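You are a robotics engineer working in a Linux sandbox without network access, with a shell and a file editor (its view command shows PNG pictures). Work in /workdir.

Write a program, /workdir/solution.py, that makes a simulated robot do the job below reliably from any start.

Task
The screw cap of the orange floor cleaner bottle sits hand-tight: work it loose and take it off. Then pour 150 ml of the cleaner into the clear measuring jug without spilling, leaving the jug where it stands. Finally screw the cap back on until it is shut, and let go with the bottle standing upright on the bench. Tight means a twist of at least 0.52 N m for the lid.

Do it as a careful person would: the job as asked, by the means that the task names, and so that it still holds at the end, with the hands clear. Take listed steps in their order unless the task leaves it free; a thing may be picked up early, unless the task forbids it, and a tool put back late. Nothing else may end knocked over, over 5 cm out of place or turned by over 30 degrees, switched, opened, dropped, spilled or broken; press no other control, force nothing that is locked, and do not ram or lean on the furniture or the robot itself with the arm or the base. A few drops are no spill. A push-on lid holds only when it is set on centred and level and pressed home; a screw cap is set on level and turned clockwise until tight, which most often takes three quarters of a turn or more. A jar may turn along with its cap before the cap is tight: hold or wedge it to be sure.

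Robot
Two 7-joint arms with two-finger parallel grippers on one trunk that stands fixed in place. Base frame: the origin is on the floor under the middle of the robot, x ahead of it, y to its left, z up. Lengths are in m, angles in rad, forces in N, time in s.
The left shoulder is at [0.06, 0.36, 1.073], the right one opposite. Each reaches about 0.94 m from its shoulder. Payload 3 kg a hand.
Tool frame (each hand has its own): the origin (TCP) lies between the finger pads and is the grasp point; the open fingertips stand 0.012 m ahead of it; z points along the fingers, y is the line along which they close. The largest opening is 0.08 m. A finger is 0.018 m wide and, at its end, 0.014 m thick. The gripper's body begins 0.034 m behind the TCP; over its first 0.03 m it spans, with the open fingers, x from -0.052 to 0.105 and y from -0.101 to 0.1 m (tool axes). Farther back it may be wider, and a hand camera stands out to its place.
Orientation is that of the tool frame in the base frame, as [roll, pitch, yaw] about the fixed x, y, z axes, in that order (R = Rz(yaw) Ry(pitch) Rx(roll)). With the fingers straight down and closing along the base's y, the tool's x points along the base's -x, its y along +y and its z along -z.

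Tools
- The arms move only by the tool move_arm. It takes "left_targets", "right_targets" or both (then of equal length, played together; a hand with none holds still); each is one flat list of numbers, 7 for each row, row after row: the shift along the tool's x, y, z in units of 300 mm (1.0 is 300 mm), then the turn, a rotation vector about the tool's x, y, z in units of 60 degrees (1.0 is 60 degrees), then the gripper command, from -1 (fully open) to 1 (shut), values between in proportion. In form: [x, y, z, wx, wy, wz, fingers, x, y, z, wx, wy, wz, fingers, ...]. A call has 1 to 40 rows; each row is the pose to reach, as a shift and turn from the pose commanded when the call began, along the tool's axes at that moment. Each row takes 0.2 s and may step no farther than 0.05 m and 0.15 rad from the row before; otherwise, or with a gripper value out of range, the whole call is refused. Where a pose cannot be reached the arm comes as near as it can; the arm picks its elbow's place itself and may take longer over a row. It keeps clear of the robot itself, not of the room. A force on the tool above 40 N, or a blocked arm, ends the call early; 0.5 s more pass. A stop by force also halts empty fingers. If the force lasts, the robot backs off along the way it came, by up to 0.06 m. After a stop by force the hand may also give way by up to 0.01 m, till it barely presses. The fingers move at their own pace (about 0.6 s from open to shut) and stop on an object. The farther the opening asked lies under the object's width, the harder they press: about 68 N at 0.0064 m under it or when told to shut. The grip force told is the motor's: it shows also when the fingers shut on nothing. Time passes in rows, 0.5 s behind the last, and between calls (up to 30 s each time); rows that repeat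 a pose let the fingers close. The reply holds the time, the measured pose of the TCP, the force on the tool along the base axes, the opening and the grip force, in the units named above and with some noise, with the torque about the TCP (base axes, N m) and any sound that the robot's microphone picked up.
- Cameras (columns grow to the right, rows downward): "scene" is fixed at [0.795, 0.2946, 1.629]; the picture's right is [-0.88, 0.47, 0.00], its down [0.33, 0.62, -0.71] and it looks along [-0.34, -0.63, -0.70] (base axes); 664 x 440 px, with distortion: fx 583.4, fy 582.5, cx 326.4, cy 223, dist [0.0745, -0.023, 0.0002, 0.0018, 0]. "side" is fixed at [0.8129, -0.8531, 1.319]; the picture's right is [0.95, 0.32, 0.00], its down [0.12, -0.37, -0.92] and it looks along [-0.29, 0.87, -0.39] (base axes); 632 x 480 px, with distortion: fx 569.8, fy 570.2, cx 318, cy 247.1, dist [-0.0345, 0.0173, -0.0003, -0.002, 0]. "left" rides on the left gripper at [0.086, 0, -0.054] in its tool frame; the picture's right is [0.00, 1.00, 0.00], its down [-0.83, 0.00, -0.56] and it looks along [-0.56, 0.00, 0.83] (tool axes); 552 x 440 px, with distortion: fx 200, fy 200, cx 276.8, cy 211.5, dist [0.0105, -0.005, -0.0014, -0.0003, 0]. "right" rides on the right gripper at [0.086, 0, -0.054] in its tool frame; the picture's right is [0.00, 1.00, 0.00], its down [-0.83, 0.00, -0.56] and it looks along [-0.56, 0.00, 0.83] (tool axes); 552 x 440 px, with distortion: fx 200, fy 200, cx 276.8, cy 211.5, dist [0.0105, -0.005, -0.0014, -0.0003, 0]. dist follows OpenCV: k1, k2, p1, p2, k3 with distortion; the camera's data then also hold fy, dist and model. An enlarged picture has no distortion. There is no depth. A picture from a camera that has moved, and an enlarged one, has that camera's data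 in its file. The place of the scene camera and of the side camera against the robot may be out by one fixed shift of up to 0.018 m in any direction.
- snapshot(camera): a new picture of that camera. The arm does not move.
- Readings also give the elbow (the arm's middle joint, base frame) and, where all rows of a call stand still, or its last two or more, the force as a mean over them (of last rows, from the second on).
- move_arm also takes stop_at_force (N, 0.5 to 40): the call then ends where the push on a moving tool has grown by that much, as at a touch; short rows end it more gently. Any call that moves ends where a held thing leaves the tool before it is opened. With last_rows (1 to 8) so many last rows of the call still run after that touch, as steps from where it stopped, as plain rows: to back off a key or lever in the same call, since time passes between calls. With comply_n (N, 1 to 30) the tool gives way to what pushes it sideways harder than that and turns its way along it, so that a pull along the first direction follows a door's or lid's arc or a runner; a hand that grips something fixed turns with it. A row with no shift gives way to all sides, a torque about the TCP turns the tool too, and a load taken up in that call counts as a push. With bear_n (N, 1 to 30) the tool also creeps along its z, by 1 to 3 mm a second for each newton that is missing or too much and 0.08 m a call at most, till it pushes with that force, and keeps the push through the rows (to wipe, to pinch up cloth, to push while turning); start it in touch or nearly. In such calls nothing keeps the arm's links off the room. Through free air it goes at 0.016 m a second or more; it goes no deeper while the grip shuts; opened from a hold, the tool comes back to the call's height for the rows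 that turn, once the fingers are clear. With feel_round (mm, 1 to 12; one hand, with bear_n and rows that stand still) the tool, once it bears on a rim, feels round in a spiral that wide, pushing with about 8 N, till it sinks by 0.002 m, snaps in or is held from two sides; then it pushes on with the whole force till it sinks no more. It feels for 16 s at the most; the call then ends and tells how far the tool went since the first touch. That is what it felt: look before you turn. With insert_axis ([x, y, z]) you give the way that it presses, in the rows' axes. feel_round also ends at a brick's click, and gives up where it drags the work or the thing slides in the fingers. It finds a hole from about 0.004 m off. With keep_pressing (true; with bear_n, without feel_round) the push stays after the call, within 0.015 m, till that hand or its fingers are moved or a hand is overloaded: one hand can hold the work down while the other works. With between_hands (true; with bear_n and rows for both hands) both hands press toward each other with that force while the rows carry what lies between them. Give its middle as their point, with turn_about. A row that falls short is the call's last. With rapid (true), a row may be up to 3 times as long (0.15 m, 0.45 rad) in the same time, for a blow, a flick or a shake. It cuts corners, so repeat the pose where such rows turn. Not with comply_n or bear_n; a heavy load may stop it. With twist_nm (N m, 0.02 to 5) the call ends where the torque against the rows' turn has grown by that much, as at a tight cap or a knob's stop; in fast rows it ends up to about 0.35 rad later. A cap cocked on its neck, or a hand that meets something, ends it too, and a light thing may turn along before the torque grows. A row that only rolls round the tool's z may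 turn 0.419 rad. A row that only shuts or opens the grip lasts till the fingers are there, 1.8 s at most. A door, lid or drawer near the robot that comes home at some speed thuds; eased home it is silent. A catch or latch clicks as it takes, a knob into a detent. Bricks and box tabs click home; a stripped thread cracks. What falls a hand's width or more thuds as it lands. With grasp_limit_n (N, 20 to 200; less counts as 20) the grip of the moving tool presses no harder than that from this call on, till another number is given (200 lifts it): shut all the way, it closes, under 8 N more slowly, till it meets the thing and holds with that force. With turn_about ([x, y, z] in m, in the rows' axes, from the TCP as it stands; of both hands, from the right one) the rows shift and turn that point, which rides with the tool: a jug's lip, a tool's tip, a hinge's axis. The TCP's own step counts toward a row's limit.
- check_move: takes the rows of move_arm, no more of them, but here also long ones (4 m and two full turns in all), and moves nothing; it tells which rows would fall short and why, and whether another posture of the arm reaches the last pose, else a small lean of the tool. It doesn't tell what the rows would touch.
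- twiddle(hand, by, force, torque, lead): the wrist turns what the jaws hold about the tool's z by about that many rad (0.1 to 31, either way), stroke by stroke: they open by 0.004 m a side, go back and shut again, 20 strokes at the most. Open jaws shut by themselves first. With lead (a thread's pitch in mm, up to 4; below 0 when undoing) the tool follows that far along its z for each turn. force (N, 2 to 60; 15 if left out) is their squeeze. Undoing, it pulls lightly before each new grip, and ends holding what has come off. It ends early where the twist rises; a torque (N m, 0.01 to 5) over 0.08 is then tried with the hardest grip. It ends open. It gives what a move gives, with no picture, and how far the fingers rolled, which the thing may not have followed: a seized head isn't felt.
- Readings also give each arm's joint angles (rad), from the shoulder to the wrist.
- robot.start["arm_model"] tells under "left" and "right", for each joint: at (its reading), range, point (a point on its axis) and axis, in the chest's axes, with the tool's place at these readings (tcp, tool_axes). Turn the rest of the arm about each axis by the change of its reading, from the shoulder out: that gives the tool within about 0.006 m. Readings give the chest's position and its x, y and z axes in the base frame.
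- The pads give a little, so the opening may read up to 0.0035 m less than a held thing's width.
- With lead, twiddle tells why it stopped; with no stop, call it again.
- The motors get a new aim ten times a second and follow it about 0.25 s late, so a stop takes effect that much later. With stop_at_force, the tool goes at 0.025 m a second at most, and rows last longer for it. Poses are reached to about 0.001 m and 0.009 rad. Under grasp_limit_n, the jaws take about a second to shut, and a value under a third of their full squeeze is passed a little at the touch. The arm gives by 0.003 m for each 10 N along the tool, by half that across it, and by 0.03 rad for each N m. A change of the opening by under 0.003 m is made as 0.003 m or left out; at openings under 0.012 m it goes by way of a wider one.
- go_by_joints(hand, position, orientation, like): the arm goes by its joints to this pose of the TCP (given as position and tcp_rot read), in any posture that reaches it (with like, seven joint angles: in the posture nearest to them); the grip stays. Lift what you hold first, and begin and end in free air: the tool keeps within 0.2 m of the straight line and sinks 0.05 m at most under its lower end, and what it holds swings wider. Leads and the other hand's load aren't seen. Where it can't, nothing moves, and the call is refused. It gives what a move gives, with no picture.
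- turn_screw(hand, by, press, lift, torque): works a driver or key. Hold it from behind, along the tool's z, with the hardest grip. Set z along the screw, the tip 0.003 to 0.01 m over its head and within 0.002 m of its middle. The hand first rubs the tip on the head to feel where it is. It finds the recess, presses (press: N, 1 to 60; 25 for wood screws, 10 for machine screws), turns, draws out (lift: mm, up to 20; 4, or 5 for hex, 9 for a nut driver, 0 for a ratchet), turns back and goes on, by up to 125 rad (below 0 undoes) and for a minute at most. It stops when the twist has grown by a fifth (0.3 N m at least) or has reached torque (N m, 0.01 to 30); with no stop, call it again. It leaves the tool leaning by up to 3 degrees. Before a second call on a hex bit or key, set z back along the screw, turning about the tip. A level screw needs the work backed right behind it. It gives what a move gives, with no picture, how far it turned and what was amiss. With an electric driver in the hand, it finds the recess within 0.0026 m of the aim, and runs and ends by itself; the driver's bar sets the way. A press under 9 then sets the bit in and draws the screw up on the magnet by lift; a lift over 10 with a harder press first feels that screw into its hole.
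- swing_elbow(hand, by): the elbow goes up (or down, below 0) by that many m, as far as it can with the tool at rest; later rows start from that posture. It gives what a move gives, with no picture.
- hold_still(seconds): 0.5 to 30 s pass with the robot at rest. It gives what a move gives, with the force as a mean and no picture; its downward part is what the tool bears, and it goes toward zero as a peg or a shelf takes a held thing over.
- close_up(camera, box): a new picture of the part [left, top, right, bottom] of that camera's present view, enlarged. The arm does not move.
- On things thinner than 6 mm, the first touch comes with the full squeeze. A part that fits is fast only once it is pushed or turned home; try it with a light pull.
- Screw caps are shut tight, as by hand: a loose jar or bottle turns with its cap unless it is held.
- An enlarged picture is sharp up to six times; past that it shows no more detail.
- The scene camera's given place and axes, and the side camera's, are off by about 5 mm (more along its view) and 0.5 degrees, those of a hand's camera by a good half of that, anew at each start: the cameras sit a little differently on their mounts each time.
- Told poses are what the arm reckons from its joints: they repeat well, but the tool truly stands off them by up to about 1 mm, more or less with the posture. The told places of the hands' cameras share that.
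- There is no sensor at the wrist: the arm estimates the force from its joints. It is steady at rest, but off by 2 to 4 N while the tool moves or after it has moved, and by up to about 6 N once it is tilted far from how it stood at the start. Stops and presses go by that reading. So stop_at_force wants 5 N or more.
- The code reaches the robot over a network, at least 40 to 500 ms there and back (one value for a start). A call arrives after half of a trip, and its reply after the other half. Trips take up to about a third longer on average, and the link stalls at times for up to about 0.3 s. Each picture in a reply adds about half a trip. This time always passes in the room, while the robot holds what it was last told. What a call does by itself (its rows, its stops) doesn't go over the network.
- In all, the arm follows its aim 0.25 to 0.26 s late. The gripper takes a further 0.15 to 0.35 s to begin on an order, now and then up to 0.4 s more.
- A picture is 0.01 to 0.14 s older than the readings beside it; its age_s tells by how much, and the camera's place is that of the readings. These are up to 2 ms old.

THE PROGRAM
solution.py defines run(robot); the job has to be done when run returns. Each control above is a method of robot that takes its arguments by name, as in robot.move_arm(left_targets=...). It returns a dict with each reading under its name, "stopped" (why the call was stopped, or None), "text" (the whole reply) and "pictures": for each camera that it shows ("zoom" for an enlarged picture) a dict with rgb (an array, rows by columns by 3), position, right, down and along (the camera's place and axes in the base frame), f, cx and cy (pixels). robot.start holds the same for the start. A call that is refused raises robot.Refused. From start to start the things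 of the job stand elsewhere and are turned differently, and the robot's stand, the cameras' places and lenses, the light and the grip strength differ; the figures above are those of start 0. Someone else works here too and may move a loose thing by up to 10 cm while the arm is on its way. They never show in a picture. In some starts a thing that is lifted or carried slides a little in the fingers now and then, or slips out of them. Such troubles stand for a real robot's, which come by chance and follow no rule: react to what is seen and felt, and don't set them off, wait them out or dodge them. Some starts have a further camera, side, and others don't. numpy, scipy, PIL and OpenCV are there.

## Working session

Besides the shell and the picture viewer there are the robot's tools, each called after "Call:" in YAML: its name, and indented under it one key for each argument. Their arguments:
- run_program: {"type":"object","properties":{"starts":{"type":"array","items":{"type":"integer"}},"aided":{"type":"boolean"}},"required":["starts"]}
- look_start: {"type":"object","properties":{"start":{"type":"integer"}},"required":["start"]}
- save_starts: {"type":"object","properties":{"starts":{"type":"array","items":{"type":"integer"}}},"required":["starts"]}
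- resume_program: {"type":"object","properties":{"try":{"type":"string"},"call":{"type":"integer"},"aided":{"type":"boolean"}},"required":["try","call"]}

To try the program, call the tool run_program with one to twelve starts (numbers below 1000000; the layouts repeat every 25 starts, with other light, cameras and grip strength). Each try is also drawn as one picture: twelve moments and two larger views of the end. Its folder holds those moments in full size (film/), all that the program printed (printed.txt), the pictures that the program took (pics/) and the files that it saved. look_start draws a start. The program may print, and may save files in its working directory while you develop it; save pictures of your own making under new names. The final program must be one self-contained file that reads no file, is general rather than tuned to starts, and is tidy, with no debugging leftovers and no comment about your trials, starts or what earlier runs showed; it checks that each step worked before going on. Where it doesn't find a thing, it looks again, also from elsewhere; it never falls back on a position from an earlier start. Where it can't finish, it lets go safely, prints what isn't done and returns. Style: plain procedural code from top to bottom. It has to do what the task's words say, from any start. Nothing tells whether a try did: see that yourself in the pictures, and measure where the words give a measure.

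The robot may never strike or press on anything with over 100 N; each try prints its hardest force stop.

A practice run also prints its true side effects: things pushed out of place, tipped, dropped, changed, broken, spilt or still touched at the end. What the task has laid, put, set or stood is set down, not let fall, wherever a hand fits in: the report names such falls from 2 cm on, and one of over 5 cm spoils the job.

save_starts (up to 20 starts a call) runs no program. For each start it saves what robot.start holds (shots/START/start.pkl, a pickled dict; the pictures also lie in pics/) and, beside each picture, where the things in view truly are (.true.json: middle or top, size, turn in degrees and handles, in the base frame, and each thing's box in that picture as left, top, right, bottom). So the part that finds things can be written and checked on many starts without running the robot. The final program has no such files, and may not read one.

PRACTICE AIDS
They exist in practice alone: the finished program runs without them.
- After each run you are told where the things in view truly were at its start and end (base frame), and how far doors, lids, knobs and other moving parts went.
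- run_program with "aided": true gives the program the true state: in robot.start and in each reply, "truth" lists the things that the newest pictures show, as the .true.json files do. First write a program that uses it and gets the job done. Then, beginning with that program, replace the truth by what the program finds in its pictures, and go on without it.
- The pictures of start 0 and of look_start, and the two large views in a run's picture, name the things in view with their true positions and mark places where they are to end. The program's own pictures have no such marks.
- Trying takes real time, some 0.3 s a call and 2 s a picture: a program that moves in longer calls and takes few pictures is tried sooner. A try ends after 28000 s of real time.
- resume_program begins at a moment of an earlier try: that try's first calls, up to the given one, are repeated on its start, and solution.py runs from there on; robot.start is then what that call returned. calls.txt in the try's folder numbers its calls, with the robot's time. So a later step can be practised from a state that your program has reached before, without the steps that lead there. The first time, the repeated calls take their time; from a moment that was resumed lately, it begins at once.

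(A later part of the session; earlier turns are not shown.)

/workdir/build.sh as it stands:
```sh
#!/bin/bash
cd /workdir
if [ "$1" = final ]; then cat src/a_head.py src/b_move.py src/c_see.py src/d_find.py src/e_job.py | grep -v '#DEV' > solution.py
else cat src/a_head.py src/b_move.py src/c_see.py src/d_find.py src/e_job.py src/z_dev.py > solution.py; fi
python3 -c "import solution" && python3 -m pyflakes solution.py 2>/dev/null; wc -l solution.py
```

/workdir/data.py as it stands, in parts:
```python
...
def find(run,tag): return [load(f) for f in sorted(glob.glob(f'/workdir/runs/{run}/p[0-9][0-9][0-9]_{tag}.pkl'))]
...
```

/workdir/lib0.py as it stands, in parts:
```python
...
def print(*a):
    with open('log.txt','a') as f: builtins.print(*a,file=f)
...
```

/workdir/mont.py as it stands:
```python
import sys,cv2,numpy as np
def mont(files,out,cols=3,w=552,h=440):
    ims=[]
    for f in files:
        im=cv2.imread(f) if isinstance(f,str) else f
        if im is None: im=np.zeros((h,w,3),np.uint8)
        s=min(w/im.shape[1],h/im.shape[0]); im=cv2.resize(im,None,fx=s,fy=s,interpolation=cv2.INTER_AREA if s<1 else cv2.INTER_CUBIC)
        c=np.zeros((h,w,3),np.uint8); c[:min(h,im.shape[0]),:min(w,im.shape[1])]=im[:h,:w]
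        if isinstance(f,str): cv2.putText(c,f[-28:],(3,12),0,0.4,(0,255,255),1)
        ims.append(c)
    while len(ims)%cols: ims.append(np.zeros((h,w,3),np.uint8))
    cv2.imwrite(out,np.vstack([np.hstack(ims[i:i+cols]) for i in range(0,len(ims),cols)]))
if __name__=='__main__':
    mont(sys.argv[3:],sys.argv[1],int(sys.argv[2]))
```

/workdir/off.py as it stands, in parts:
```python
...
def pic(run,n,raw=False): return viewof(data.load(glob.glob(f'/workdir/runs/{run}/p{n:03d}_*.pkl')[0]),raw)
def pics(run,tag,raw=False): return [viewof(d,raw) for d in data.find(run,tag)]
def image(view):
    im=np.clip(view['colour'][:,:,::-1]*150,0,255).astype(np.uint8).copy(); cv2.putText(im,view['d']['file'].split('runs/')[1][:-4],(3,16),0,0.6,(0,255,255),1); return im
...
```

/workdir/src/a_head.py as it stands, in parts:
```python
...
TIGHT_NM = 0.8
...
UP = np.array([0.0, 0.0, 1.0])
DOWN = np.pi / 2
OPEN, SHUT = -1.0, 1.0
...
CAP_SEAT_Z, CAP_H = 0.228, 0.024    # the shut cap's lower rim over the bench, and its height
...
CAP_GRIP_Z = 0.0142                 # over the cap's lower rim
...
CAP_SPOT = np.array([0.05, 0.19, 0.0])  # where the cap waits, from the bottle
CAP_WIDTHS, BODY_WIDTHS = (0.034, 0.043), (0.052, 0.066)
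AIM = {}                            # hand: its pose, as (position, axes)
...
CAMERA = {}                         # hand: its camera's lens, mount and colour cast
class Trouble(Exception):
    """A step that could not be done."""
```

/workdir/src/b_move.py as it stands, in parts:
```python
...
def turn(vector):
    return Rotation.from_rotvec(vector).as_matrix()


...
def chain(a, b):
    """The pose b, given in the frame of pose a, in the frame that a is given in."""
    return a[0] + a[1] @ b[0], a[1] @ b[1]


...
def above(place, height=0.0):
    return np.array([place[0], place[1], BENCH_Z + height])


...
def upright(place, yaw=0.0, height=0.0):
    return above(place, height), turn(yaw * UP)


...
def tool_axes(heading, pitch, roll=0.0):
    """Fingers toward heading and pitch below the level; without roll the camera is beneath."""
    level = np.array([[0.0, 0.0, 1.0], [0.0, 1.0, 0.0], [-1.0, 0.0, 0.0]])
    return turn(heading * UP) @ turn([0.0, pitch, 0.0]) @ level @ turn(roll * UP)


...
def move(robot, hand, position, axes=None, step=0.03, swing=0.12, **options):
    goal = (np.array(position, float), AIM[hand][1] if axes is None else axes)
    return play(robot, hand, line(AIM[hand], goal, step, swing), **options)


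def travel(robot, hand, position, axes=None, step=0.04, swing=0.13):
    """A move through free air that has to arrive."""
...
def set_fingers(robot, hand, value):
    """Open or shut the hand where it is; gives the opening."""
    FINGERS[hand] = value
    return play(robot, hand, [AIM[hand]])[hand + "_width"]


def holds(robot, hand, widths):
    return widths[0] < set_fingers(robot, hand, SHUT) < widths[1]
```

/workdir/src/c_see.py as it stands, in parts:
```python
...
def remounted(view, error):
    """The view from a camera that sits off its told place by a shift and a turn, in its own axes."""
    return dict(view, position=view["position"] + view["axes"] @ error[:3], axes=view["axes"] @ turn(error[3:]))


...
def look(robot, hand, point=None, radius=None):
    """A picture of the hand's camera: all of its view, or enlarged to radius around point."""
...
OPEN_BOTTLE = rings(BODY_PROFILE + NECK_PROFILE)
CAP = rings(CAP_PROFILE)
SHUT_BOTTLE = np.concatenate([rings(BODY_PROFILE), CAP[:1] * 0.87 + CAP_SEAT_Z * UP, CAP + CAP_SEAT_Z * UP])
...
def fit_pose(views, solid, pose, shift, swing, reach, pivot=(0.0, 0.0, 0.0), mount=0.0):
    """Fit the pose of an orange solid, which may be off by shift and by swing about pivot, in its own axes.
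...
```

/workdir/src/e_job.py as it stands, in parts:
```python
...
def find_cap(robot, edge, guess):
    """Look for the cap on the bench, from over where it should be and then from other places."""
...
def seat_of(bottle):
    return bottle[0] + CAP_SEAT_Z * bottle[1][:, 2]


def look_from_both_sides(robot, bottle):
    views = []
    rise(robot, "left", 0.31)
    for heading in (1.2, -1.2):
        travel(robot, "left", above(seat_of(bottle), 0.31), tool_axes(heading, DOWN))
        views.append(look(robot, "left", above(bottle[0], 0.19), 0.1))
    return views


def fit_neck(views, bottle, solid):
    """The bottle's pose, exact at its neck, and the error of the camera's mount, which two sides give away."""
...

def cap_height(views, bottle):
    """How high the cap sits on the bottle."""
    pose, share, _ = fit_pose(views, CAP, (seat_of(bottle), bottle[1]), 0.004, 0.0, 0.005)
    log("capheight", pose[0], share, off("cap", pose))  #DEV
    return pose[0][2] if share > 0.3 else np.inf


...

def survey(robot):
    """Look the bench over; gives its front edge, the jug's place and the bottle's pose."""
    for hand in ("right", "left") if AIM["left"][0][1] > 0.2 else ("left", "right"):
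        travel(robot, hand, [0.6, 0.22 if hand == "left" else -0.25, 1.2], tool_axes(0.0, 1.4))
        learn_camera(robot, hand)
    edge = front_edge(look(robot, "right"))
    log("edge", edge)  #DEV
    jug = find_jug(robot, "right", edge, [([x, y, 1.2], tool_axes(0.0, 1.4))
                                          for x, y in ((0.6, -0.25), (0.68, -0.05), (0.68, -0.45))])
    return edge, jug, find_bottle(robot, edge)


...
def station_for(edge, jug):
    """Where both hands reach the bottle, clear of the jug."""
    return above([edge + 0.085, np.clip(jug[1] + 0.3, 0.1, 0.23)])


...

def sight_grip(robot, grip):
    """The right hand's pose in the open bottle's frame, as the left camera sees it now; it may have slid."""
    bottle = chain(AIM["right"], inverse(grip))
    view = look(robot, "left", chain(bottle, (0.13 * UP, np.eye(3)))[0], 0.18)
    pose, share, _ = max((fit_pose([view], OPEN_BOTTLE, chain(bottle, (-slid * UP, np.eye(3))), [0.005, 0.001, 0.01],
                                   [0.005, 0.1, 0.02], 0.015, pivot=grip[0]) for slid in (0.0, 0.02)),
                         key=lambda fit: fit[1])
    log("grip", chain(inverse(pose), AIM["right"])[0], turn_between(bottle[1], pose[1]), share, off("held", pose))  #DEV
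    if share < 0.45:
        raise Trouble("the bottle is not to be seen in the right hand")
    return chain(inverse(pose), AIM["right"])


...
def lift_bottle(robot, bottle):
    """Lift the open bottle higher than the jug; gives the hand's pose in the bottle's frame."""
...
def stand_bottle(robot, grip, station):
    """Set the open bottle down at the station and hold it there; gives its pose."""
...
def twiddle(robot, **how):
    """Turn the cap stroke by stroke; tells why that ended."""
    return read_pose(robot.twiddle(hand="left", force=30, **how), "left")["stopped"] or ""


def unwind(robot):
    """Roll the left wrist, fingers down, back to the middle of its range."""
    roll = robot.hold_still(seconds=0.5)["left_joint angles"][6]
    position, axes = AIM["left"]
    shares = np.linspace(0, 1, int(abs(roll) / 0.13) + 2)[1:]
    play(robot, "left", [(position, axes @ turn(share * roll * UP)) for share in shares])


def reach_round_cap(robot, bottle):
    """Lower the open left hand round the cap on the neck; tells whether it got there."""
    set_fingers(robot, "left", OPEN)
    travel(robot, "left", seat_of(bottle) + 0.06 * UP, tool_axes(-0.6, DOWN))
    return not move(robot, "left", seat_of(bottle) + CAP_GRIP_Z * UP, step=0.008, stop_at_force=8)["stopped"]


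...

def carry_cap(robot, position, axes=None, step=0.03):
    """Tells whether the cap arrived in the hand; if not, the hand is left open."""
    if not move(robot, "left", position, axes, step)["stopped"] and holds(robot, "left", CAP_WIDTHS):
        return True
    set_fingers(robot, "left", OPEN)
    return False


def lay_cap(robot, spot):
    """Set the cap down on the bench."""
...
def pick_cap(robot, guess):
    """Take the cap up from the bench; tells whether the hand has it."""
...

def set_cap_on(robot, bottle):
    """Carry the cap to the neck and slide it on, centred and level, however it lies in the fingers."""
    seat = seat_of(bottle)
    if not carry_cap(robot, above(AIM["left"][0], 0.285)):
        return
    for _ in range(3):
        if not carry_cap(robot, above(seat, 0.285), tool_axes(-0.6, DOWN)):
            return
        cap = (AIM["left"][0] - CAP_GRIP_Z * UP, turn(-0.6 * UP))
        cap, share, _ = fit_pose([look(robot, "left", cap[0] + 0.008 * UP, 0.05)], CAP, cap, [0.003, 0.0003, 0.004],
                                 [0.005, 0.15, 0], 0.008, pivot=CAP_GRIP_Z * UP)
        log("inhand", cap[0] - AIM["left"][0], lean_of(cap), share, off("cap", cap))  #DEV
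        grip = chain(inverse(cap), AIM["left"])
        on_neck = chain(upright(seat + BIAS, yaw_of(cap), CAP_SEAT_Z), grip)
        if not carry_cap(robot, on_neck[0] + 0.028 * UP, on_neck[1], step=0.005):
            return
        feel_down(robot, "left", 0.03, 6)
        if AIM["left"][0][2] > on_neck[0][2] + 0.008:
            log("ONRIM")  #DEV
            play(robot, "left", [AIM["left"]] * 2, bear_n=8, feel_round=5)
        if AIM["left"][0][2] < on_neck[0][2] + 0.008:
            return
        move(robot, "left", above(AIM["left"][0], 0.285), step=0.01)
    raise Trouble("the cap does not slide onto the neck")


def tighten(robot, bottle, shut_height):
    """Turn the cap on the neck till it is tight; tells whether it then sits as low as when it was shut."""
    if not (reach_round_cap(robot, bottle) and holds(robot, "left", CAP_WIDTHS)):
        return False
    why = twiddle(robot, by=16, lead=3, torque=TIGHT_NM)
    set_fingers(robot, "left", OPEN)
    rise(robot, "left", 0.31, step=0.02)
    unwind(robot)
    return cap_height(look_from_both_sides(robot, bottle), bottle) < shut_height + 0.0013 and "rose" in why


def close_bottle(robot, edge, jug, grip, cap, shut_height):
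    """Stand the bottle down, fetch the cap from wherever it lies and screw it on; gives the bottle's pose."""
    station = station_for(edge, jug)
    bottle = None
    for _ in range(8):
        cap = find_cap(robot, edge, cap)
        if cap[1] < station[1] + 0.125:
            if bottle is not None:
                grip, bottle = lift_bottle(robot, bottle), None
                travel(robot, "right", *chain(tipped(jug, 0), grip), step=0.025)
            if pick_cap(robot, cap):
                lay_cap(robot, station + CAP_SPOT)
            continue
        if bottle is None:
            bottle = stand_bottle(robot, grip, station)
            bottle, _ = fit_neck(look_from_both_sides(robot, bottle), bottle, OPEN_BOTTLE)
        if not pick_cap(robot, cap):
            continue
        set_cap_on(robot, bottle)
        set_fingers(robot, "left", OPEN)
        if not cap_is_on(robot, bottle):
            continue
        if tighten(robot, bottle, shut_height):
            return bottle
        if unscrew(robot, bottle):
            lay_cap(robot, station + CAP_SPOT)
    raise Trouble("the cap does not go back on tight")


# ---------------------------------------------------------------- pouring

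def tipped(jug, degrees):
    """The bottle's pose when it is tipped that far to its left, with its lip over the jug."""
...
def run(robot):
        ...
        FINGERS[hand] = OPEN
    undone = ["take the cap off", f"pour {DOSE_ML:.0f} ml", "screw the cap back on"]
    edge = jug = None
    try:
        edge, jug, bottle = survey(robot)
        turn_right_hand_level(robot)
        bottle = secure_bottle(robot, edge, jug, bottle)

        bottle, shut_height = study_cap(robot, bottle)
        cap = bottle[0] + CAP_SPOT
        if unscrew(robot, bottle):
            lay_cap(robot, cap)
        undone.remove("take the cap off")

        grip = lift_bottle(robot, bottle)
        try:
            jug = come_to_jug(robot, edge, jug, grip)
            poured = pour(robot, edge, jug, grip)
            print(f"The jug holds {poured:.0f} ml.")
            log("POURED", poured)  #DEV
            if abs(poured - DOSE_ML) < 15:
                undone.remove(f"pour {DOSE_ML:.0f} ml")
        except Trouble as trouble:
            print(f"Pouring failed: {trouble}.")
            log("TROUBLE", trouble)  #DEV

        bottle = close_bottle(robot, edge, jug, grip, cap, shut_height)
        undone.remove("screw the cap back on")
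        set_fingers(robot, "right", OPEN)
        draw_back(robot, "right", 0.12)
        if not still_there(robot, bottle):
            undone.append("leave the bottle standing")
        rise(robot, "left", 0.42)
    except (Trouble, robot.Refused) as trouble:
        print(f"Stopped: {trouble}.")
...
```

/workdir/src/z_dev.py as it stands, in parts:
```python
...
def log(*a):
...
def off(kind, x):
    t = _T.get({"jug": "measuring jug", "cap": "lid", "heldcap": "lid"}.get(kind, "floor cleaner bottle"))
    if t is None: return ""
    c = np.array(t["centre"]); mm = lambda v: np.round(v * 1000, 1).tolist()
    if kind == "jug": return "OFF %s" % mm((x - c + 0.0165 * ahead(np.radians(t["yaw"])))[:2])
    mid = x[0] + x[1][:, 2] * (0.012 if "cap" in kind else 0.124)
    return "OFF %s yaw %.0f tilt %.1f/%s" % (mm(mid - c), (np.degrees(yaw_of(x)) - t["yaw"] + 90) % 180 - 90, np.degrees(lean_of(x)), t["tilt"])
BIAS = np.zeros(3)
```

```bash
cd /workdir && python3 - <<'E'
s=open('src/e_job.py').read()
def sub(a,b,new):
    global s
    i=s.index(a); j=s.index(b,i) if b else len(s); s=s[:i]+new+s[j:]
sub('def cap_height','def survey','''def fit_cap_on_neck(views, seat):
    """The middle of the cap's lower rim, if the cap is on the neck or rests on its mouth; else None."""
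    pose, share, _ = max((fit_pose(views, CAP, (seat + rise * UP, np.eye(3)), 0.005, 0.0, 0.007)
                          for rise in (0.001, 0.02)), key=lambda fit: fit[1])
    log("onneck", pose[0], share, off("cap", pose))  #DEV
    return pose[0] if share > 0.5 and pose[0][2] > seat[2] - 0.004 else None


''')
s=s.replace('def look_from_both_sides(robot, bottle):','def look_from_both_sides(robot, seat):').replace('''        travel(robot, "left", above(seat_of(bottle), 0.31), tool_axes(heading, DOWN))
        views.append(look(robot, "left", above(bottle[0], 0.19), 0.1))''','''        travel(robot, "left", above(seat, 0.31), tool_axes(heading, DOWN))
        views.append(look(robot, "left", above(seat, 0.195), 0.1))''')
sub('def reach_round_cap','def carry_cap','''def reach_round_cap(robot, rim):
    """Lower the open left hand round the cap on the bottle; tells whether it got there."""
    travel(robot, "left", rim + 0.055 * UP, tool_axes(-0.6, DOWN))
    return not move(robot, "left", rim + CAP_GRIP_Z * UP, step=0.008, stop_at_force=8)["stopped"]


def grip_cap(robot, rim):
    return reach_round_cap(robot, rim) and holds(robot, "left", CAP_WIDTHS)


def leave_cap(robot):
    """Open the left hand over the bottle and take it up."""
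    set_fingers(robot, "left", OPEN)
    rise(robot, "left", 0.31, step=0.02)
    unwind(robot)


def study_cap(robot, bottle):
    """Calibrate the left camera on the shut cap, from far and near; gives the bottle's pose and the cap's rim."""
    views = look_from_both_sides(robot, seat_of(bottle))
    bottle, _ = fit_neck(views, bottle, SHUT_BOTTLE)
    reach_round_cap(robot, seat_of(bottle))
    near = look(robot, "left", above(bottle[0], 0.22), 0.06)
    bottle, CAMERA["left"]["error"] = fit_neck(views + [near], bottle, SHUT_BOTTLE)
    rim = fit_cap_on_neck([remounted(view, CAMERA["left"]["error"]) for view in views], seat_of(bottle))
    if rim is None:
        raise Trouble("the cap is not to be seen on the bottle")
    return bottle, rim


def unscrew(robot, rim):
    """Work the cap loose and lift it off the neck; tells whether the hand still has it."""
    for _ in range(4):
        if grip_cap(robot, rim):
            move(robot, "left", AIM["left"][0], AIM["left"][1] @ turn(-0.7 * UP), swing=0.08)
            if ("come off" in twiddle(robot, by=-14, lead=-3) and holds(robot, "left", CAP_WIDTHS)
                    and carry_cap(robot, above(rim, 0.275), step=0.006)):
                unwind(robot)
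                return True
        leave_cap(robot)
        rim = fit_cap_on_neck(look_from_both_sides(robot, rim), above(rim, CAP_SEAT_Z))
        if rim is None:
            return False
    raise Trouble("the cap does not come off")


''')
s=s.replace('''def set_cap_on(robot, bottle):''','def set_cap_on(robot, seat):').replace('''    seat = seat_of(bottle)
    if not carry_cap(robot, above(AIM["left"][0], 0.285)):''','''    if not carry_cap(robot, above(AIM["left"][0], 0.285)):''').replace("seat + BIAS","seat").replace("feel_round=5","feel_round=4")
sub('def tighten','# ---------------------------------------------------------------- pouring','''def fetch_cap(robot, edge, jug, grip, bottle, cap):
    """Find the cap on the bench and take it up, with the bottle standing; gives its pose and the cap's place.

    bottle is None while it is in the air. A cap that lies too near its station is first laid aside.
    """
    station = station_for(edge, jug)
    for _ in range(6):
        cap = find_cap(robot, edge, cap)
        if cap[1] < station[1] + 0.125:
            if bottle is not None:
                grip, bottle = lift_bottle(robot, bottle), None
                travel(robot, "right", *chain(tipped(jug, 0), grip), step=0.025)
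            if pick_cap(robot, cap):
                cap = station + CAP_SPOT
                lay_cap(robot, cap)
            continue
        if bottle is None:
            bottle = stand_bottle(robot, grip, station)
            bottle, _ = fit_neck(look_from_both_sides(robot, seat_of(bottle)), bottle, OPEN_BOTTLE)
        if pick_cap(robot, cap):
            return bottle, cap
    raise Trouble("the cap cannot be taken up from the bench")


def close_bottle(robot, edge, jug, grip, cap, shut_height):
    """Stand the bottle down and screw the cap on till it is tight and as low as when it was shut; gives its rim."""
    bottle = rim = None
    tight = False
    for _ in range(14):
        if rim is None:
            bottle, cap = fetch_cap(robot, edge, jug, grip, bottle, cap)
            set_cap_on(robot, seat_of(bottle))
        elif tight:
            tight = False
            if unscrew(robot, rim):
                set_cap_on(robot, seat_of(bottle))
        elif grip_cap(robot, rim):
            if rim[2] > shut_height + 0.008:
                set_cap_on(robot, seat_of(bottle))
            else:
                tight = "rose" in twiddle(robot, by=16, lead=3, torque=TIGHT_NM)
        leave_cap(robot)
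        rim = fit_cap_on_neck(look_from_both_sides(robot, seat_of(bottle)), seat_of(bottle))
        if tight and rim is not None and rim[2] < shut_height + 0.0015:
            return upright(rim)
    raise Trouble("the cap does not go back on tight")


'''.replace("; gives its rim.",".").replace("gives its pose and the cap's place","gives the bottle's pose and the cap's place"))
s=s.replace('''        bottle, shut_height = study_cap(robot, bottle)
''','''        bottle, rim = study_cap(robot, bottle)
''').replace("if unscrew(robot, bottle):\n            lay_cap(robot, cap)","if unscrew(robot, rim):\n            lay_cap(robot, cap)").replace("bottle = close_bottle(robot, edge, jug, grip, cap, shut_height)","bottle = close_bottle(robot, edge, jug, grip, cap, rim[2])")
s=s.replace("(seat + rise * UP, np.eye(3)), 0.005, 0.0, 0.007)\n                          for rise in","(seat + lift * UP, np.eye(3)), 0.005, 0.0, 0.007)\n                          for lift in")
open('src/e_job.py','w').write(s)
E
sed -i '/^BIAS/d' src/z_dev.py; ./build.sh
cat > sm.py <<'E'
import sys,re,glob,numpy as np
for r in sys.argv[1:]:
    L=open(r+'/log.txt').read().splitlines(); out=[]; on=None
    for l in L:
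        w=l.split()
        o=re.search(r'OFF (\[[^]]*\])',l); o=o.group(1).replace(' ','') if o else ''
        if l[0]=='#':
            k=w[2]
            if k=='edge': out.append('edge '+w[3])
            if k=='pour' and on is None and float(w[4])>.5: on=w[3]; out.append('onset '+on)
            if k=='POURED': out.append('%.0fml'%float(w[3]))
            if k in('ONRIM','TROUBLE','ODD'): out.append(' '.join(w[1:]))
            if k=='inhand': out.append('inhand'+o)
            if k=='neck': out.append('neck'+o)
            if k=='onneck': out.append('z%.1f/%.2f'%(float(w[5][:-1])*1000-988,float(w[6])))
            if k=='bottle' and float(w[7])<.7: out.append('%s:bottle%.2f%s'%(w[1],float(w[7]),o))
            if k=='jug' and float(w[6])<.5: out.append('%s:jug%.2f%s'%(w[1],float(w[6]),o))
            if k=='cap' and float(w[6])<.9: out.append('%s:cap%.2f%s'%(w[1],float(w[6]),o))
            if k=='grip' and float(w[9])<.6: out.append('%s:grip%.2f%s'%(w[1],float(w[9]),o))
        else:
            if 'left the tool' in l: out.append('%s-LOST@%s'%(l[0],re.search(r'p=(\[[^]]*\])',l).group(1).replace(' ','')))
            elif 'heard' in l: out.append(l[0]+'-heard:'+l.split("'heard':")[1])
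            m=re.search(r"rolled': ([-\d.]+)",l)
            if m: out.append('roll%.1f'%float(m.group(1)))
            if re.search('blocked|overload|40 N|exceed',l): out.append('STOP '+l[-110:])
    print(r.split('/')[-1],' '.join(out))
E
```

```text
1093 solution.py
```

Call:
run_program:
  starts: [5,6,7,8,9,11]
  aided: true

```text
start 5: the program ran to its end; ended at 320 s after 221 calls; force stops 0; side effects: none; picture: runs/014_start5/film.png
truly, at the start (base frame, m): floor cleaner bottle middle [0.724, -0.037, 0.884], turned 110.0 degrees; measuring jug middle [0.835, -0.227, 0.832], turned -5.0 degrees; lid middle [0.724, -0.037, 0.999], turned 110.0 degrees
truly, at the end (base frame, m): floor cleaner bottle middle [0.732, 0.101, 0.884], turned -180.0 degrees; measuring jug middle [0.835, -0.227, 0.832], turned -5.0 degrees; returned shampoo flip lid middle [0.965, 0.385, 0.945], turned to -0.0 degrees (shut 0.0, open 150.0); returned shampoo bottle middle [0.965, 0.385, 0.85], turned -90.0 degrees; hand scanner middle [1.04, 0.14, 0.844], turned 90.0 degrees; scanner trigger middle [1.042, 0.14, 0.866], slid to -0.0 (shut 0.0, open 0.005)
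truly, parts that move: scanner trigger slides from 0 (shut) to 5 (open) mm: -0 at the start, -0 to -0 on the way, -0 at the end; returned shampoo flip lid turns from 0 (shut) to 150 (open) degrees: -0 at the start, -0 to -0 on the way, -0 at the end; printer lid turns from 0 (shut) to 105 (open) degrees: -0 at the start, -0 to -0 on the way, -0 at the end; blue shampoo flip lid turns from 0 (shut) to 150 (open) degrees: -0 at the start, -0 to -0 on the way, -0 at the end; pink shampoo flip lid turns from 0 (shut) to 150 (open) degrees: -0 at the start, -0 to -0 on the way, -0 at the end; pink shampoo flip lid turns from 0 (shut) to 150 (open) degrees: -0 at the start, -0 to -0 on the way, -0 at the end; pink shampoo flip lid turns from 0 (shut) to 150 (open) degrees: -0 at the start, -0 to -0 on the way, -0 at the end; print key slides from 0 (shut) to 2 (open) mm: -0 at the start, -0 to -0 on the way, -0 at the end
The jug holds 161 ml.
Stopped: the cap is not to be seen on the bench.
Not done: screw the cap back on.

start 6: the program ran to its end; ended at 376 s after 259 calls; force stops 0; side effects: none; picture: runs/014_start6/film.png
truly, at the start (base frame, m): floor cleaner bottle middle [0.668, 0.162, 0.884], turned -67.0 degrees; measuring jug middle [0.776, -0.172, 0.832], turned -107.0 degrees; lid middle [0.668, 0.162, 0.999], turned -67.0 degrees; returned shampoo flip lid middle [0.915, 0.385, 0.945], turned to -0.0 degrees (shut 0.0, open 150.0)
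truly, at the end (base frame, m): floor cleaner bottle middle [0.689, 0.142, 0.884], turned 1.0 degrees; measuring jug middle [0.776, -0.172, 0.832], turned -107.0 degrees; lid middle [0.689, 0.142, 0.999], turned -97.0 degrees; returned shampoo flip lid middle [0.915, 0.385, 0.945], turned to -0.0 degrees (shut 0.0, open 150.0); hand scanner middle [0.99, 0.14, 0.844], turned 90.0 degrees; scanner trigger middle [0.992, 0.14, 0.866], slid to -0.0 (shut 0.0, open 0.005); returned shampoo bottle middle [0.915, 0.385, 0.85], turned -90.0 degrees
truly, parts that move: returned shampoo flip lid turns from 0 (shut) to 150 (open) degrees: -0 at the start, -0 to -0 on the way, -0 at the end; scanner trigger slides from 0 (shut) to 5 (open) mm: -0 at the start, -0 to -0 on the way, -0 at the end; print key slides from 0 (shut) to 2 (open) mm: -0 at the start, -0 to -0 on the way, -0 at the end; printer power key slides from 0 (shut) to 2 (open) mm: -0 at the start, -0 to -0 on the way, -0 at the end; printer lid turns from 0 (shut) to 105 (open) degrees: -0 at the start, -0 to -0 on the way, -0 at the end; blue shampoo flip lid turns from 0 (shut) to 150 (open) degrees: -0 at the start, -0 to -0 on the way, -0 at the end; pink shampoo flip lid turns from 0 (shut) to 150 (open) degrees: -0 at the start, -0 to -0 on the way, -0 at the end; pink shampoo flip lid turns from 0 (shut) to 150 (open) degrees: -0 at the start, -0 to -0 on the way, -0 at the end
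The jug holds 152 ml.
Done.

start 7: the program ran to its end; ended at 378 s after 239 calls; force stops 0; side effects: none; picture: runs/014_start7/film.png
truly, at the start (base frame, m): floor cleaner bottle middle [0.806, 0.156, 0.884], turned -170.0 degrees; measuring jug middle [0.743, -0.092, 0.832], turned -143.0 degrees; lid middle [0.806, 0.156, 0.999], turned -170.0 degrees
truly, at the end (base frame, m): floor cleaner bottle middle [0.692, 0.214, 0.884], turned 179.0 degrees; measuring jug middle [0.743, -0.092, 0.832], turned -143.0 degrees; lid middle [0.692, 0.214, 1.0], turned 92.0 degrees; returned shampoo flip lid middle [0.915, 0.385, 0.945], turned to -0.0 degrees (shut 0.0, open 150.0); returned shampoo bottle middle [0.915, 0.385, 0.85], turned -90.0 degrees; hand scanner middle [0.99, 0.14, 0.844], turned 90.0 degrees
truly, parts that move: returned shampoo flip lid turns from 0 (shut) to 150 (open) degrees: -0 at the start, -0 to -0 on the way, -0 at the end; print key slides from 0 (shut) to 2 (open) mm: -0 at the start, -0 to -0 on the way, -0 at the end; pink shampoo flip lid turns from 0 (shut) to 150 (open) degrees: -0 at the start, -0 to -0 on the way, -0 at the end; printer lid turns from 0 (shut) to 105 (open) degrees: -0 at the start, -0 to -0 on the way, -0 at the end; scanner trigger slides from 0 (shut) to 5 (open) mm: -0 at the start, -0 to -0 on the way, -0 at the end; blue shampoo flip lid turns from 0 (shut) to 150 (open) degrees: -0 at the start, -0 to -0 on the way, -0 at the end; printer power key slides from 0 (shut) to 2 (open) mm: -0 at the start, -0 to -0 on the way, -0 at the end
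The jug holds 154 ml.
Done.

start 8: the program ran to its end; ended at 148 s after 77 calls; force stops 0; side effects: none; picture: runs/014_start8/film.png
truly, at the start (base frame, m): floor cleaner bottle middle [0.655, 0.32, 0.884], turned -121.0 degrees; measuring jug middle [0.635, -0.225, 0.832], turned -172.0 degrees; lid middle [0.655, 0.32, 0.999], turned -121.0 degrees
truly, at the end (base frame, m): floor cleaner bottle middle [0.627, 0.1, 0.884], turned -180.0 degrees; measuring jug middle [0.635, -0.225, 0.832], turned -172.0 degrees; returned shampoo flip lid middle [0.865, 0.435, 0.945], turned to -0.0 degrees (shut 0.0, open 150.0); lid middle [0.698, 0.286, 0.772], turned -52.0 degrees; returned shampoo bottle middle [0.865, 0.435, 0.85], turned -90.0 degrees; hand scanner middle [0.94, 0.19, 0.844], turned 90.0 degrees; scanner trigger middle [0.942, 0.19, 0.866], slid to -0.0 (shut 0.0, open 0.005)
truly, parts that move: blue shampoo flip lid turns from 0 (shut) to 150 (open) degrees: -0 at the start, -0 to -0 on the way, -0 at the end; returned shampoo flip lid turns from 0 (shut) to 150 (open) degrees: -0 at the start, -0 to -0 on the way, -0 at the end; scanner trigger slides from 0 (shut) to 5 (open) mm: -0 at the start, -0 to -0 on the way, -0 at the end; print key slides from 0 (shut) to 2 (open) mm: -0 at the start, -0 to -0 on the way, -0 at the end; printer power key slides from 0 (shut) to 2 (open) mm: -0 at the start, -0 to -0 on the way, -0 at the end; printer lid turns from 0 (shut) to 105 (open) degrees: -0 at the start, -0 to -0 on the way, -0 at the end
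Stopped: the bottle is not to be seen in the right hand.
Not done: pour 150 ml, screw the cap back on.

start 9: the program ran to its end; ended at 272 s after 134 calls; force stops 0; side effects: none; picture: runs/014_start9/film.png
truly, at the start (base frame, m): floor cleaner bottle middle [0.863, -0.004, 0.884], turned -169.0 degrees; measuring jug middle [0.777, -0.367, 0.832], turned -85.0 degrees; lid middle [0.863, -0.004, 0.999], turned -169.0 degrees
truly, at the end (base frame, m): floor cleaner bottle middle [0.689, 0.101, 0.884], turned -180.0 degrees; measuring jug middle [0.777, -0.367, 0.832], turned -85.0 degrees; lid middle [0.689, 0.101, 1.0], turned 99.0 degrees; returned shampoo flip lid middle [0.915, 0.335, 0.945], turned to -0.0 degrees (shut 0.0, open 150.0); hand scanner middle [0.99, 0.09, 0.844], turned 90.0 degrees; returned shampoo bottle middle [0.915, 0.335, 0.85], turned -90.0 degrees
truly, parts that move: returned shampoo flip lid turns from 0 (shut) to 150 (open) degrees: -0 at the start, -0 to -0 on the way, -0 at the end; pink shampoo flip lid turns from 0 (shut) to 150 (open) degrees: -0 at the start, -0 to -0 on the way, -0 at the end; pink shampoo flip lid turns from 0 (shut) to 150 (open) degrees: -0 at the start, -0 to -0 on the way, -0 at the end; check scale tare button slides from 0 (shut) to 2 (open) mm: -0 at the start, -0 to -0 on the way, -0 at the end; pink shampoo flip lid turns from 0 (shut) to 150 (open) degrees: 0 at the start, 0 to 0 on the way, 0 at the end; pink shampoo flip lid turns from 0 (shut) to 150 (open) degrees: -0 at the start, -0 to -0 on the way, -0 at the end; blue shampoo flip lid turns from 0 (shut) to 150 (open) degrees: 0 at the start, 0 to 0 on the way, -0 at the end; print key slides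 from 0 (shut) to 2 (open) mm: -0 at the start, -0 to -0 on the way, -0 at the end
Pouring failed: the left hand does not reach [ 0.76 -0.1   1.12].
Not done: pour 150 ml.

start 11: the program ran to its end; ended at 381 s after 257 calls; force stops 0; side effects: none; picture: runs/014_start11/film.png
truly, at the start (base frame, m): floor cleaner bottle middle [0.641, 0.308, 0.884], turned -115.0 degrees; measuring jug middle [0.764, -0.008, 0.832], turned -60.0 degrees; lid middle [0.641, 0.308, 0.999], turned -115.0 degrees
truly, at the end (base frame, m): floor cleaner bottle middle [0.642, 0.231, 0.884], turned -180.0 degrees; measuring jug middle [0.764, -0.008, 0.832], turned -60.0 degrees; lid middle [0.642, 0.231, 0.999], turned 91.0 degrees; returned shampoo flip lid middle [0.865, 0.385, 0.945], turned to -0.0 degrees (shut 0.0, open 150.0); returned shampoo bottle middle [0.865, 0.385, 0.85], turned -90.0 degrees; hand scanner middle [0.94, 0.14, 0.844], turned 90.0 degrees
truly, parts that move: returned shampoo flip lid turns from 0 (shut) to 150 (open) degrees: -0 at the start, -0 to -0 on the way, -0 at the end; blue shampoo flip lid turns from 0 (shut) to 150 (open) degrees: -0 at the start, -0 to -0 on the way, -0 at the end; print key slides from 0 (shut) to 2 (open) mm: -0 at the start, -0 to -0 on the way, -0 at the end; printer power key slides from 0 (shut) to 2 (open) mm: -0 at the start, -0 to -0 on the way, -0 at the end; printer lid turns from 0 (shut) to 105 (open) degrees: -0 at the start, -0 to -0 on the way, -0 at the end; scanner trigger slides from 0 (shut) to 5 (open) mm: -0 at the start, -0 to -0 on the way, -0 at the end
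The jug holds 145 ml.
Not done: leave the bottle standing.
```

```bash
cd /workdir && python3 sm.py runs/014_start{5,6,7,8,9,11}; grep -E '^# [0-9]+ (pour|back)' runs/014_start5/log.txt | awk '$5>0.4||$3=="back"{printf "%s:%.1f ", $4,$5}'; echo; tail -14 runs/014_start8/log.txt | sed -E 's/, /,/g' | cut -c1-170; grep -B6 TROUBLE runs/014_start9/log.txt | sed -E 's/, /,/g' | cut -c1-170; tail -3 runs/014_start11/log.txt | cut -c1-150
```

```text
014_start5 edge 0.65 neck[-0.6,0.5,0.0] neck[-0.6,0.6,0.0] z0.3/0.64 roll-4.5 L-heard: 'thud, thud, thud'} onset 88.5 161ml 71 TROUBLE the cap is not to be seen on the bench
014_start6 edge 0.604 neck[-0.2,0.1,-0.0] neck[-0.3,0.0,-0.0] z0.1/0.63 roll-4.5 onset 90.0 152ml neck[-0.4,0.2,0.0] inhand[-1.0,1.0,0.5] z3.2/0.67 roll4.5 z0.1/0.64
014_start7 edge 0.604 neck[0.4,0.4,-0.0] neck[0.3,0.4,-0.0] z0.1/0.61 roll-4.5 onset 88.5 154ml neck[-0.0,1.1,0.0] inhand[-0.3,0.2,0.1] z3.3/0.66 roll4.4 z0.4/0.63
014_start8 edge 0.556 neck[1.2,0.4,0.0] neck[1.1,0.4,0.0] z0.7/0.63 roll-4.4 18:grip0.34[2.4,1.0,37.7] 18 TROUBLE the bottle is not to be seen in the right hand
014_start9 edge 0.602 neck[0.2,-1.0,0.0] neck[-0.9,-0.9,0.0] z0.3/0.62 roll-4.2 18 TROUBLE the left hand does not reach [ 0.76 -0.1 1.12] neck[-0.2,-0.5,0.0] inhand[0.0,-0.4,-0.6] z3.1/0.65 roll4.6 z-0.2/0.63
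014_start11 edge 0.554 neck[0.9,0.6,-0.1] neck[0.8,0.5,-0.1] z0.1/0.61 roll-4.5 onset 91.5 145ml neck[1.5,1.3,-0.0] inhand[-0.2,0.9,0.2] z4.6/0.64 roll4.8 z0.6/0.62
88.5:1.0 88.5:0.7 88.5:0.7 89.7:7.4 89.7:9.6 89.7:9.6 90.9:14.2 90.9:39.2 90.9:36.3 92.1:46.8 92.1:62.9 92.1:72.1 92.1:81.7 92.1:88.8 92.1:96.2 92.1:94.1 92.8973:108.8 92.8973:117.9 92.8973:119.1 92.8973:117.3 93.4818:133.6 93.4818:146.0 164.2709:0.0 
R t=122 p=[0.6257,0.0962,0.8763] F=[1.2,-1.2,-3.6] Tz=0.10 w=0.0590 q=[0.6,0.8,0.3,1.8,-2.3,1.2,-0.5] 
# 17 grip [-0.0199,-0.0006,0.1004] [0.0013,-0.0063,0.0009] 0.9644 OFF [0.6,0.8,-0.1] yaw 1 tilt 0.4/0
R t=125 p=[0.6251,0.0955,1.0448] F=[3.4,-0.9,-4.9] Tz=0.23 w=0.0603 q=[0.6,0.4,0.3,1.9,-2.1,1.1,-0.7] 
# 18 grip [-0.0162,-0.0003,0.1213] [0.0003,0.0496,0.0005] 0.3435 OFF [2.4,1.0,37.7] yaw -0 tilt 3.1/3
# 18 TROUBLE the bottle is not to be seen in the right hand
L t=126 p=[0.6657,0.3168,1.1198] F=[0.4,1.0,-0.7] Tz=0.09 w=0.0796 q=[-0.3,0.1,0.2,1.8,0.5,1.2,-1.7] 
L t=127 p=[0.6658,0.3167,1.1603] F=[0.2,2.1,-0.3] Tz=-0.11 w=0.0796 q=[-0.3,0.1,0.2,1.7,0.5,1.3,-1.7] 
R t=128 p=[0.6251,0.0956,1.0452] F=[2.6,-1.2,-4.7] Tz=0.31 w=0.0603 q=[0.6,0.4,0.3,1.9,-2.1,1.1,-0.7] 
L t=129 p=[0.661,0.3206,1.1207] F=[0.9,0.7,-1.0] Tz=-0.13 w=0.0796 q=[-0.3,0.1,0.2,1.8,0.5,1.2,-1.7] 
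R t=130 p=[0.6176,0.1004,1.0599] F=[4.0,0.3,-4.0] Tz=-0.01 w=0.0603 q=[0.6,0.4,0.3,1.9,-2.1,1.1,-0.8] 
R t=138 p=[0.6179,0.1001,0.9915] F=[1.3,-0.9,-2.4] Tz=0.33 w=0.0603 q=[0.6,0.5,0.3,1.9,-2.2,1.2,-0.7] 
R t=144 p=[0.6177,0.1014,0.9209] F=[3.0,-0.9,-1.8] Tz=0.27 w=0.0603 q=[0.6,0.7,0.3,1.9,-2.2,1.2,-0.6] stopped in row 27 (right hand): the force on the tool changed by as 
R t=146 p=[0.6171,0.1005,0.921] F=[1.9,0.3,-1.2] Tz=0.16 w=0.0801 q=[0.6,0.7,0.3,1.9,-2.2,1.2,-0.6] 
R t=148 p=[0.5181,0.1009,0.9578] F=[3.3,-1.0,-1.0] Tz=0.19 w=0.0801 q=[0.7,0.5,0.4,2.1,-2.1,1.3,-0.6] 
# 18 grip [-0.0267,0.0022,0.1] [-0.0003,0.0018,-0.0111] 0.965 OFF [0.6,-1.9,0.4] yaw -0 tilt 0.7/1
R t=129 p=[0.6828,-0.3957,1.0407] F=[0.2,4.7,-3.2] Tz=-0.43 w=0.0580 q=[0.2,0.2,-0.0,2.2,-1.9,1.2,-0.7] 
L t=133 p=[0.7582,-0.0997,1.1204] F=[2.6,2.2,-2.9] Tz=-0.22 w=0.0798 q=[0.3,1.1,0.7,0.5,-0.1,1.3,-1.0] 
L t=134 p=[0.7582,-0.0999,1.1199] F=[2.8,1.2,-1.9] Tz=-0.27 w=0.0798 q=[0.3,1.1,0.7,0.4,-0.1,1.4,-1.0] 
L t=135 p=[0.758,-0.1011,1.1191] F=[2.9,0.7,-1.6] Tz=-0.27 w=0.0798 q=[0.3,1.1,0.7,0.4,-0.1,1.4,-1.0] 
L t=136 p=[0.758,-0.101,1.1194] F=[3.0,0.7,-1.6] Tz=-0.27 w=0.0798 q=[0.3,1.1,0.7,0.4,-0.1,1.4,-1.0] 
# 18 TROUBLE the left hand does not reach [ 0.76 -0.1   1.12]
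R t=379 p=[0.4976, 0.2285, 0.9034] F=[1.9, -1.2, -0.6] Tz=0.16 w=0.0799 q=[0.8, 0.8, 0.4, 1.7, -2.1, 1.4, -0.7] 
# 82 bottle [0.6432, 0.2324, 0.76] 0.0054 0.9351 OFF [1.2, 1.4, 0.0] yaw 0 tilt 0.0/0
L t=381 p=[0.6396, 0.2329, 1.1803] F=[-0.2, 1.2, -0.7] Tz=-0.05 w=0.0796 q=[-0.1, 0.1, 0.3, 1.7, -0.0, 1.4, -1.0] 
```

```bash
cd /workdir && grep -B9 -A3 thud runs/014_start5/log.txt | sed -E 's/, /,/g; s/ q=\[[^]]*\]//' | cut -c1-190; ls runs/014_start5/p0*find_cap* runs/014_start5/film; python3 - <<'E'
from off import *
ims=[image(pic('014_start8',n)) for n in (17,18)]+[image(v) for v in pics('014_start5','find_cap')[:2]]
for d in data.find('014_start5','sight_grip')[:1]: print(d['truth']['lid'],d['fresh'])
import glob
f=sorted(glob.glob('runs/014_start5/film/*'))
mont(ims+[f[3],f[4],f[5],f[-1]],'v/a.png',4,440,352)
E
```

```text
# 20 grip [-0.0272,-0.0003,0.0998] [-0.0005,-0.002,0.0025] 0.9526 OFF [-0.1,0.5,0.0] yaw 1 tilt 0.1/0
R t=145 p=[0.7103,0.0972,0.8754] F=[-0.2,1.5,-4.3] Tz=-0.31 w=0.0580 
R t=146 p=[0.7103,0.0973,0.8754] F=[-0.2,1.6,-4.3] Tz=-0.31 w=0.0580 
# 21 grip [-0.0268,-0.0005,0.0997] [0.0019,-0.0022,0.0064] 0.953 OFF [0.2,0.5,-0.4] yaw 1 tilt 0.3/0
R t=150 p=[0.7089,0.0963,1.0454] F=[-0.5,0.9,-7.2] Tz=-0.34 w=0.0580 
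# 22 grip [-0.0272,0.0002,0.0997] [-0.0005,-0.0032,-0.0082] 0.7567 OFF [0.2,-0.6,0.5] yaw 0 tilt 0.3/0
R t=155 p=[0.7368,-0.2846,1.0387] F=[-0.2,3.3,-5.8] Tz=-0.53 w=0.0572 
L t=159 p=[0.8082,0.0222,1.1187] F=[1.7,1.3,1.6] Tz=-0.11 w=0.0799 
# 23 jug [0.819,-0.228,0.76] 0.6881 OFF [0.4,-2.4]
L t=161 p=[0.8113,0.0216,0.9623] F=[-0.2,1.7,1.4] Tz=0.15 w=0.0799  EXTRA {'heard': 'thud,thud,thud'}
# 24 jug [0.82,-0.235,0.76] 0.744 OFF [1.4,-9.4]
R t=166 p=[0.6938,-0.3345,0.9654] F=[0.3,-0.4,-5.5] Tz=-0.08 w=0.0562 
# 25 grip [-0.0349,-0.0002,0.0998] [-0.0012,0.104,0.0187] 0.6977 OFF [-0.3,1.0,0.7] yaw 0 tilt 50.3/50
runs/014_start5/p068_find_cap.pkl
runs/014_start5/p069_find_cap.pkl
runs/014_start5/p070_find_cap.pkl
runs/014_start5/p071_find_cap.pkl

runs/014_start5/film:
00_0s.png
01_16s.png
02_34s.png
03_51s.png
04_72s.png
05_92s.png
06_139s.png
07_166s.png
08_194s.png
09_229s.png
10_271s.png
11_320s.png
{'name': 'lid', 'centre': [0.736, 0.314, 1.119], 'size': [0.04, 0.04, 0.024], 'yaw': -50.0, 'tilt': 28, 'foot_top_z': [1.096, 1.142]} ['floor cleaner bottle', 'measuring jug', 'lid', 'returned shampoo flip lid', 'hand scanner', 'scanner trigger', 'returned shampoo bottle', 'shampoo bottle']
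```

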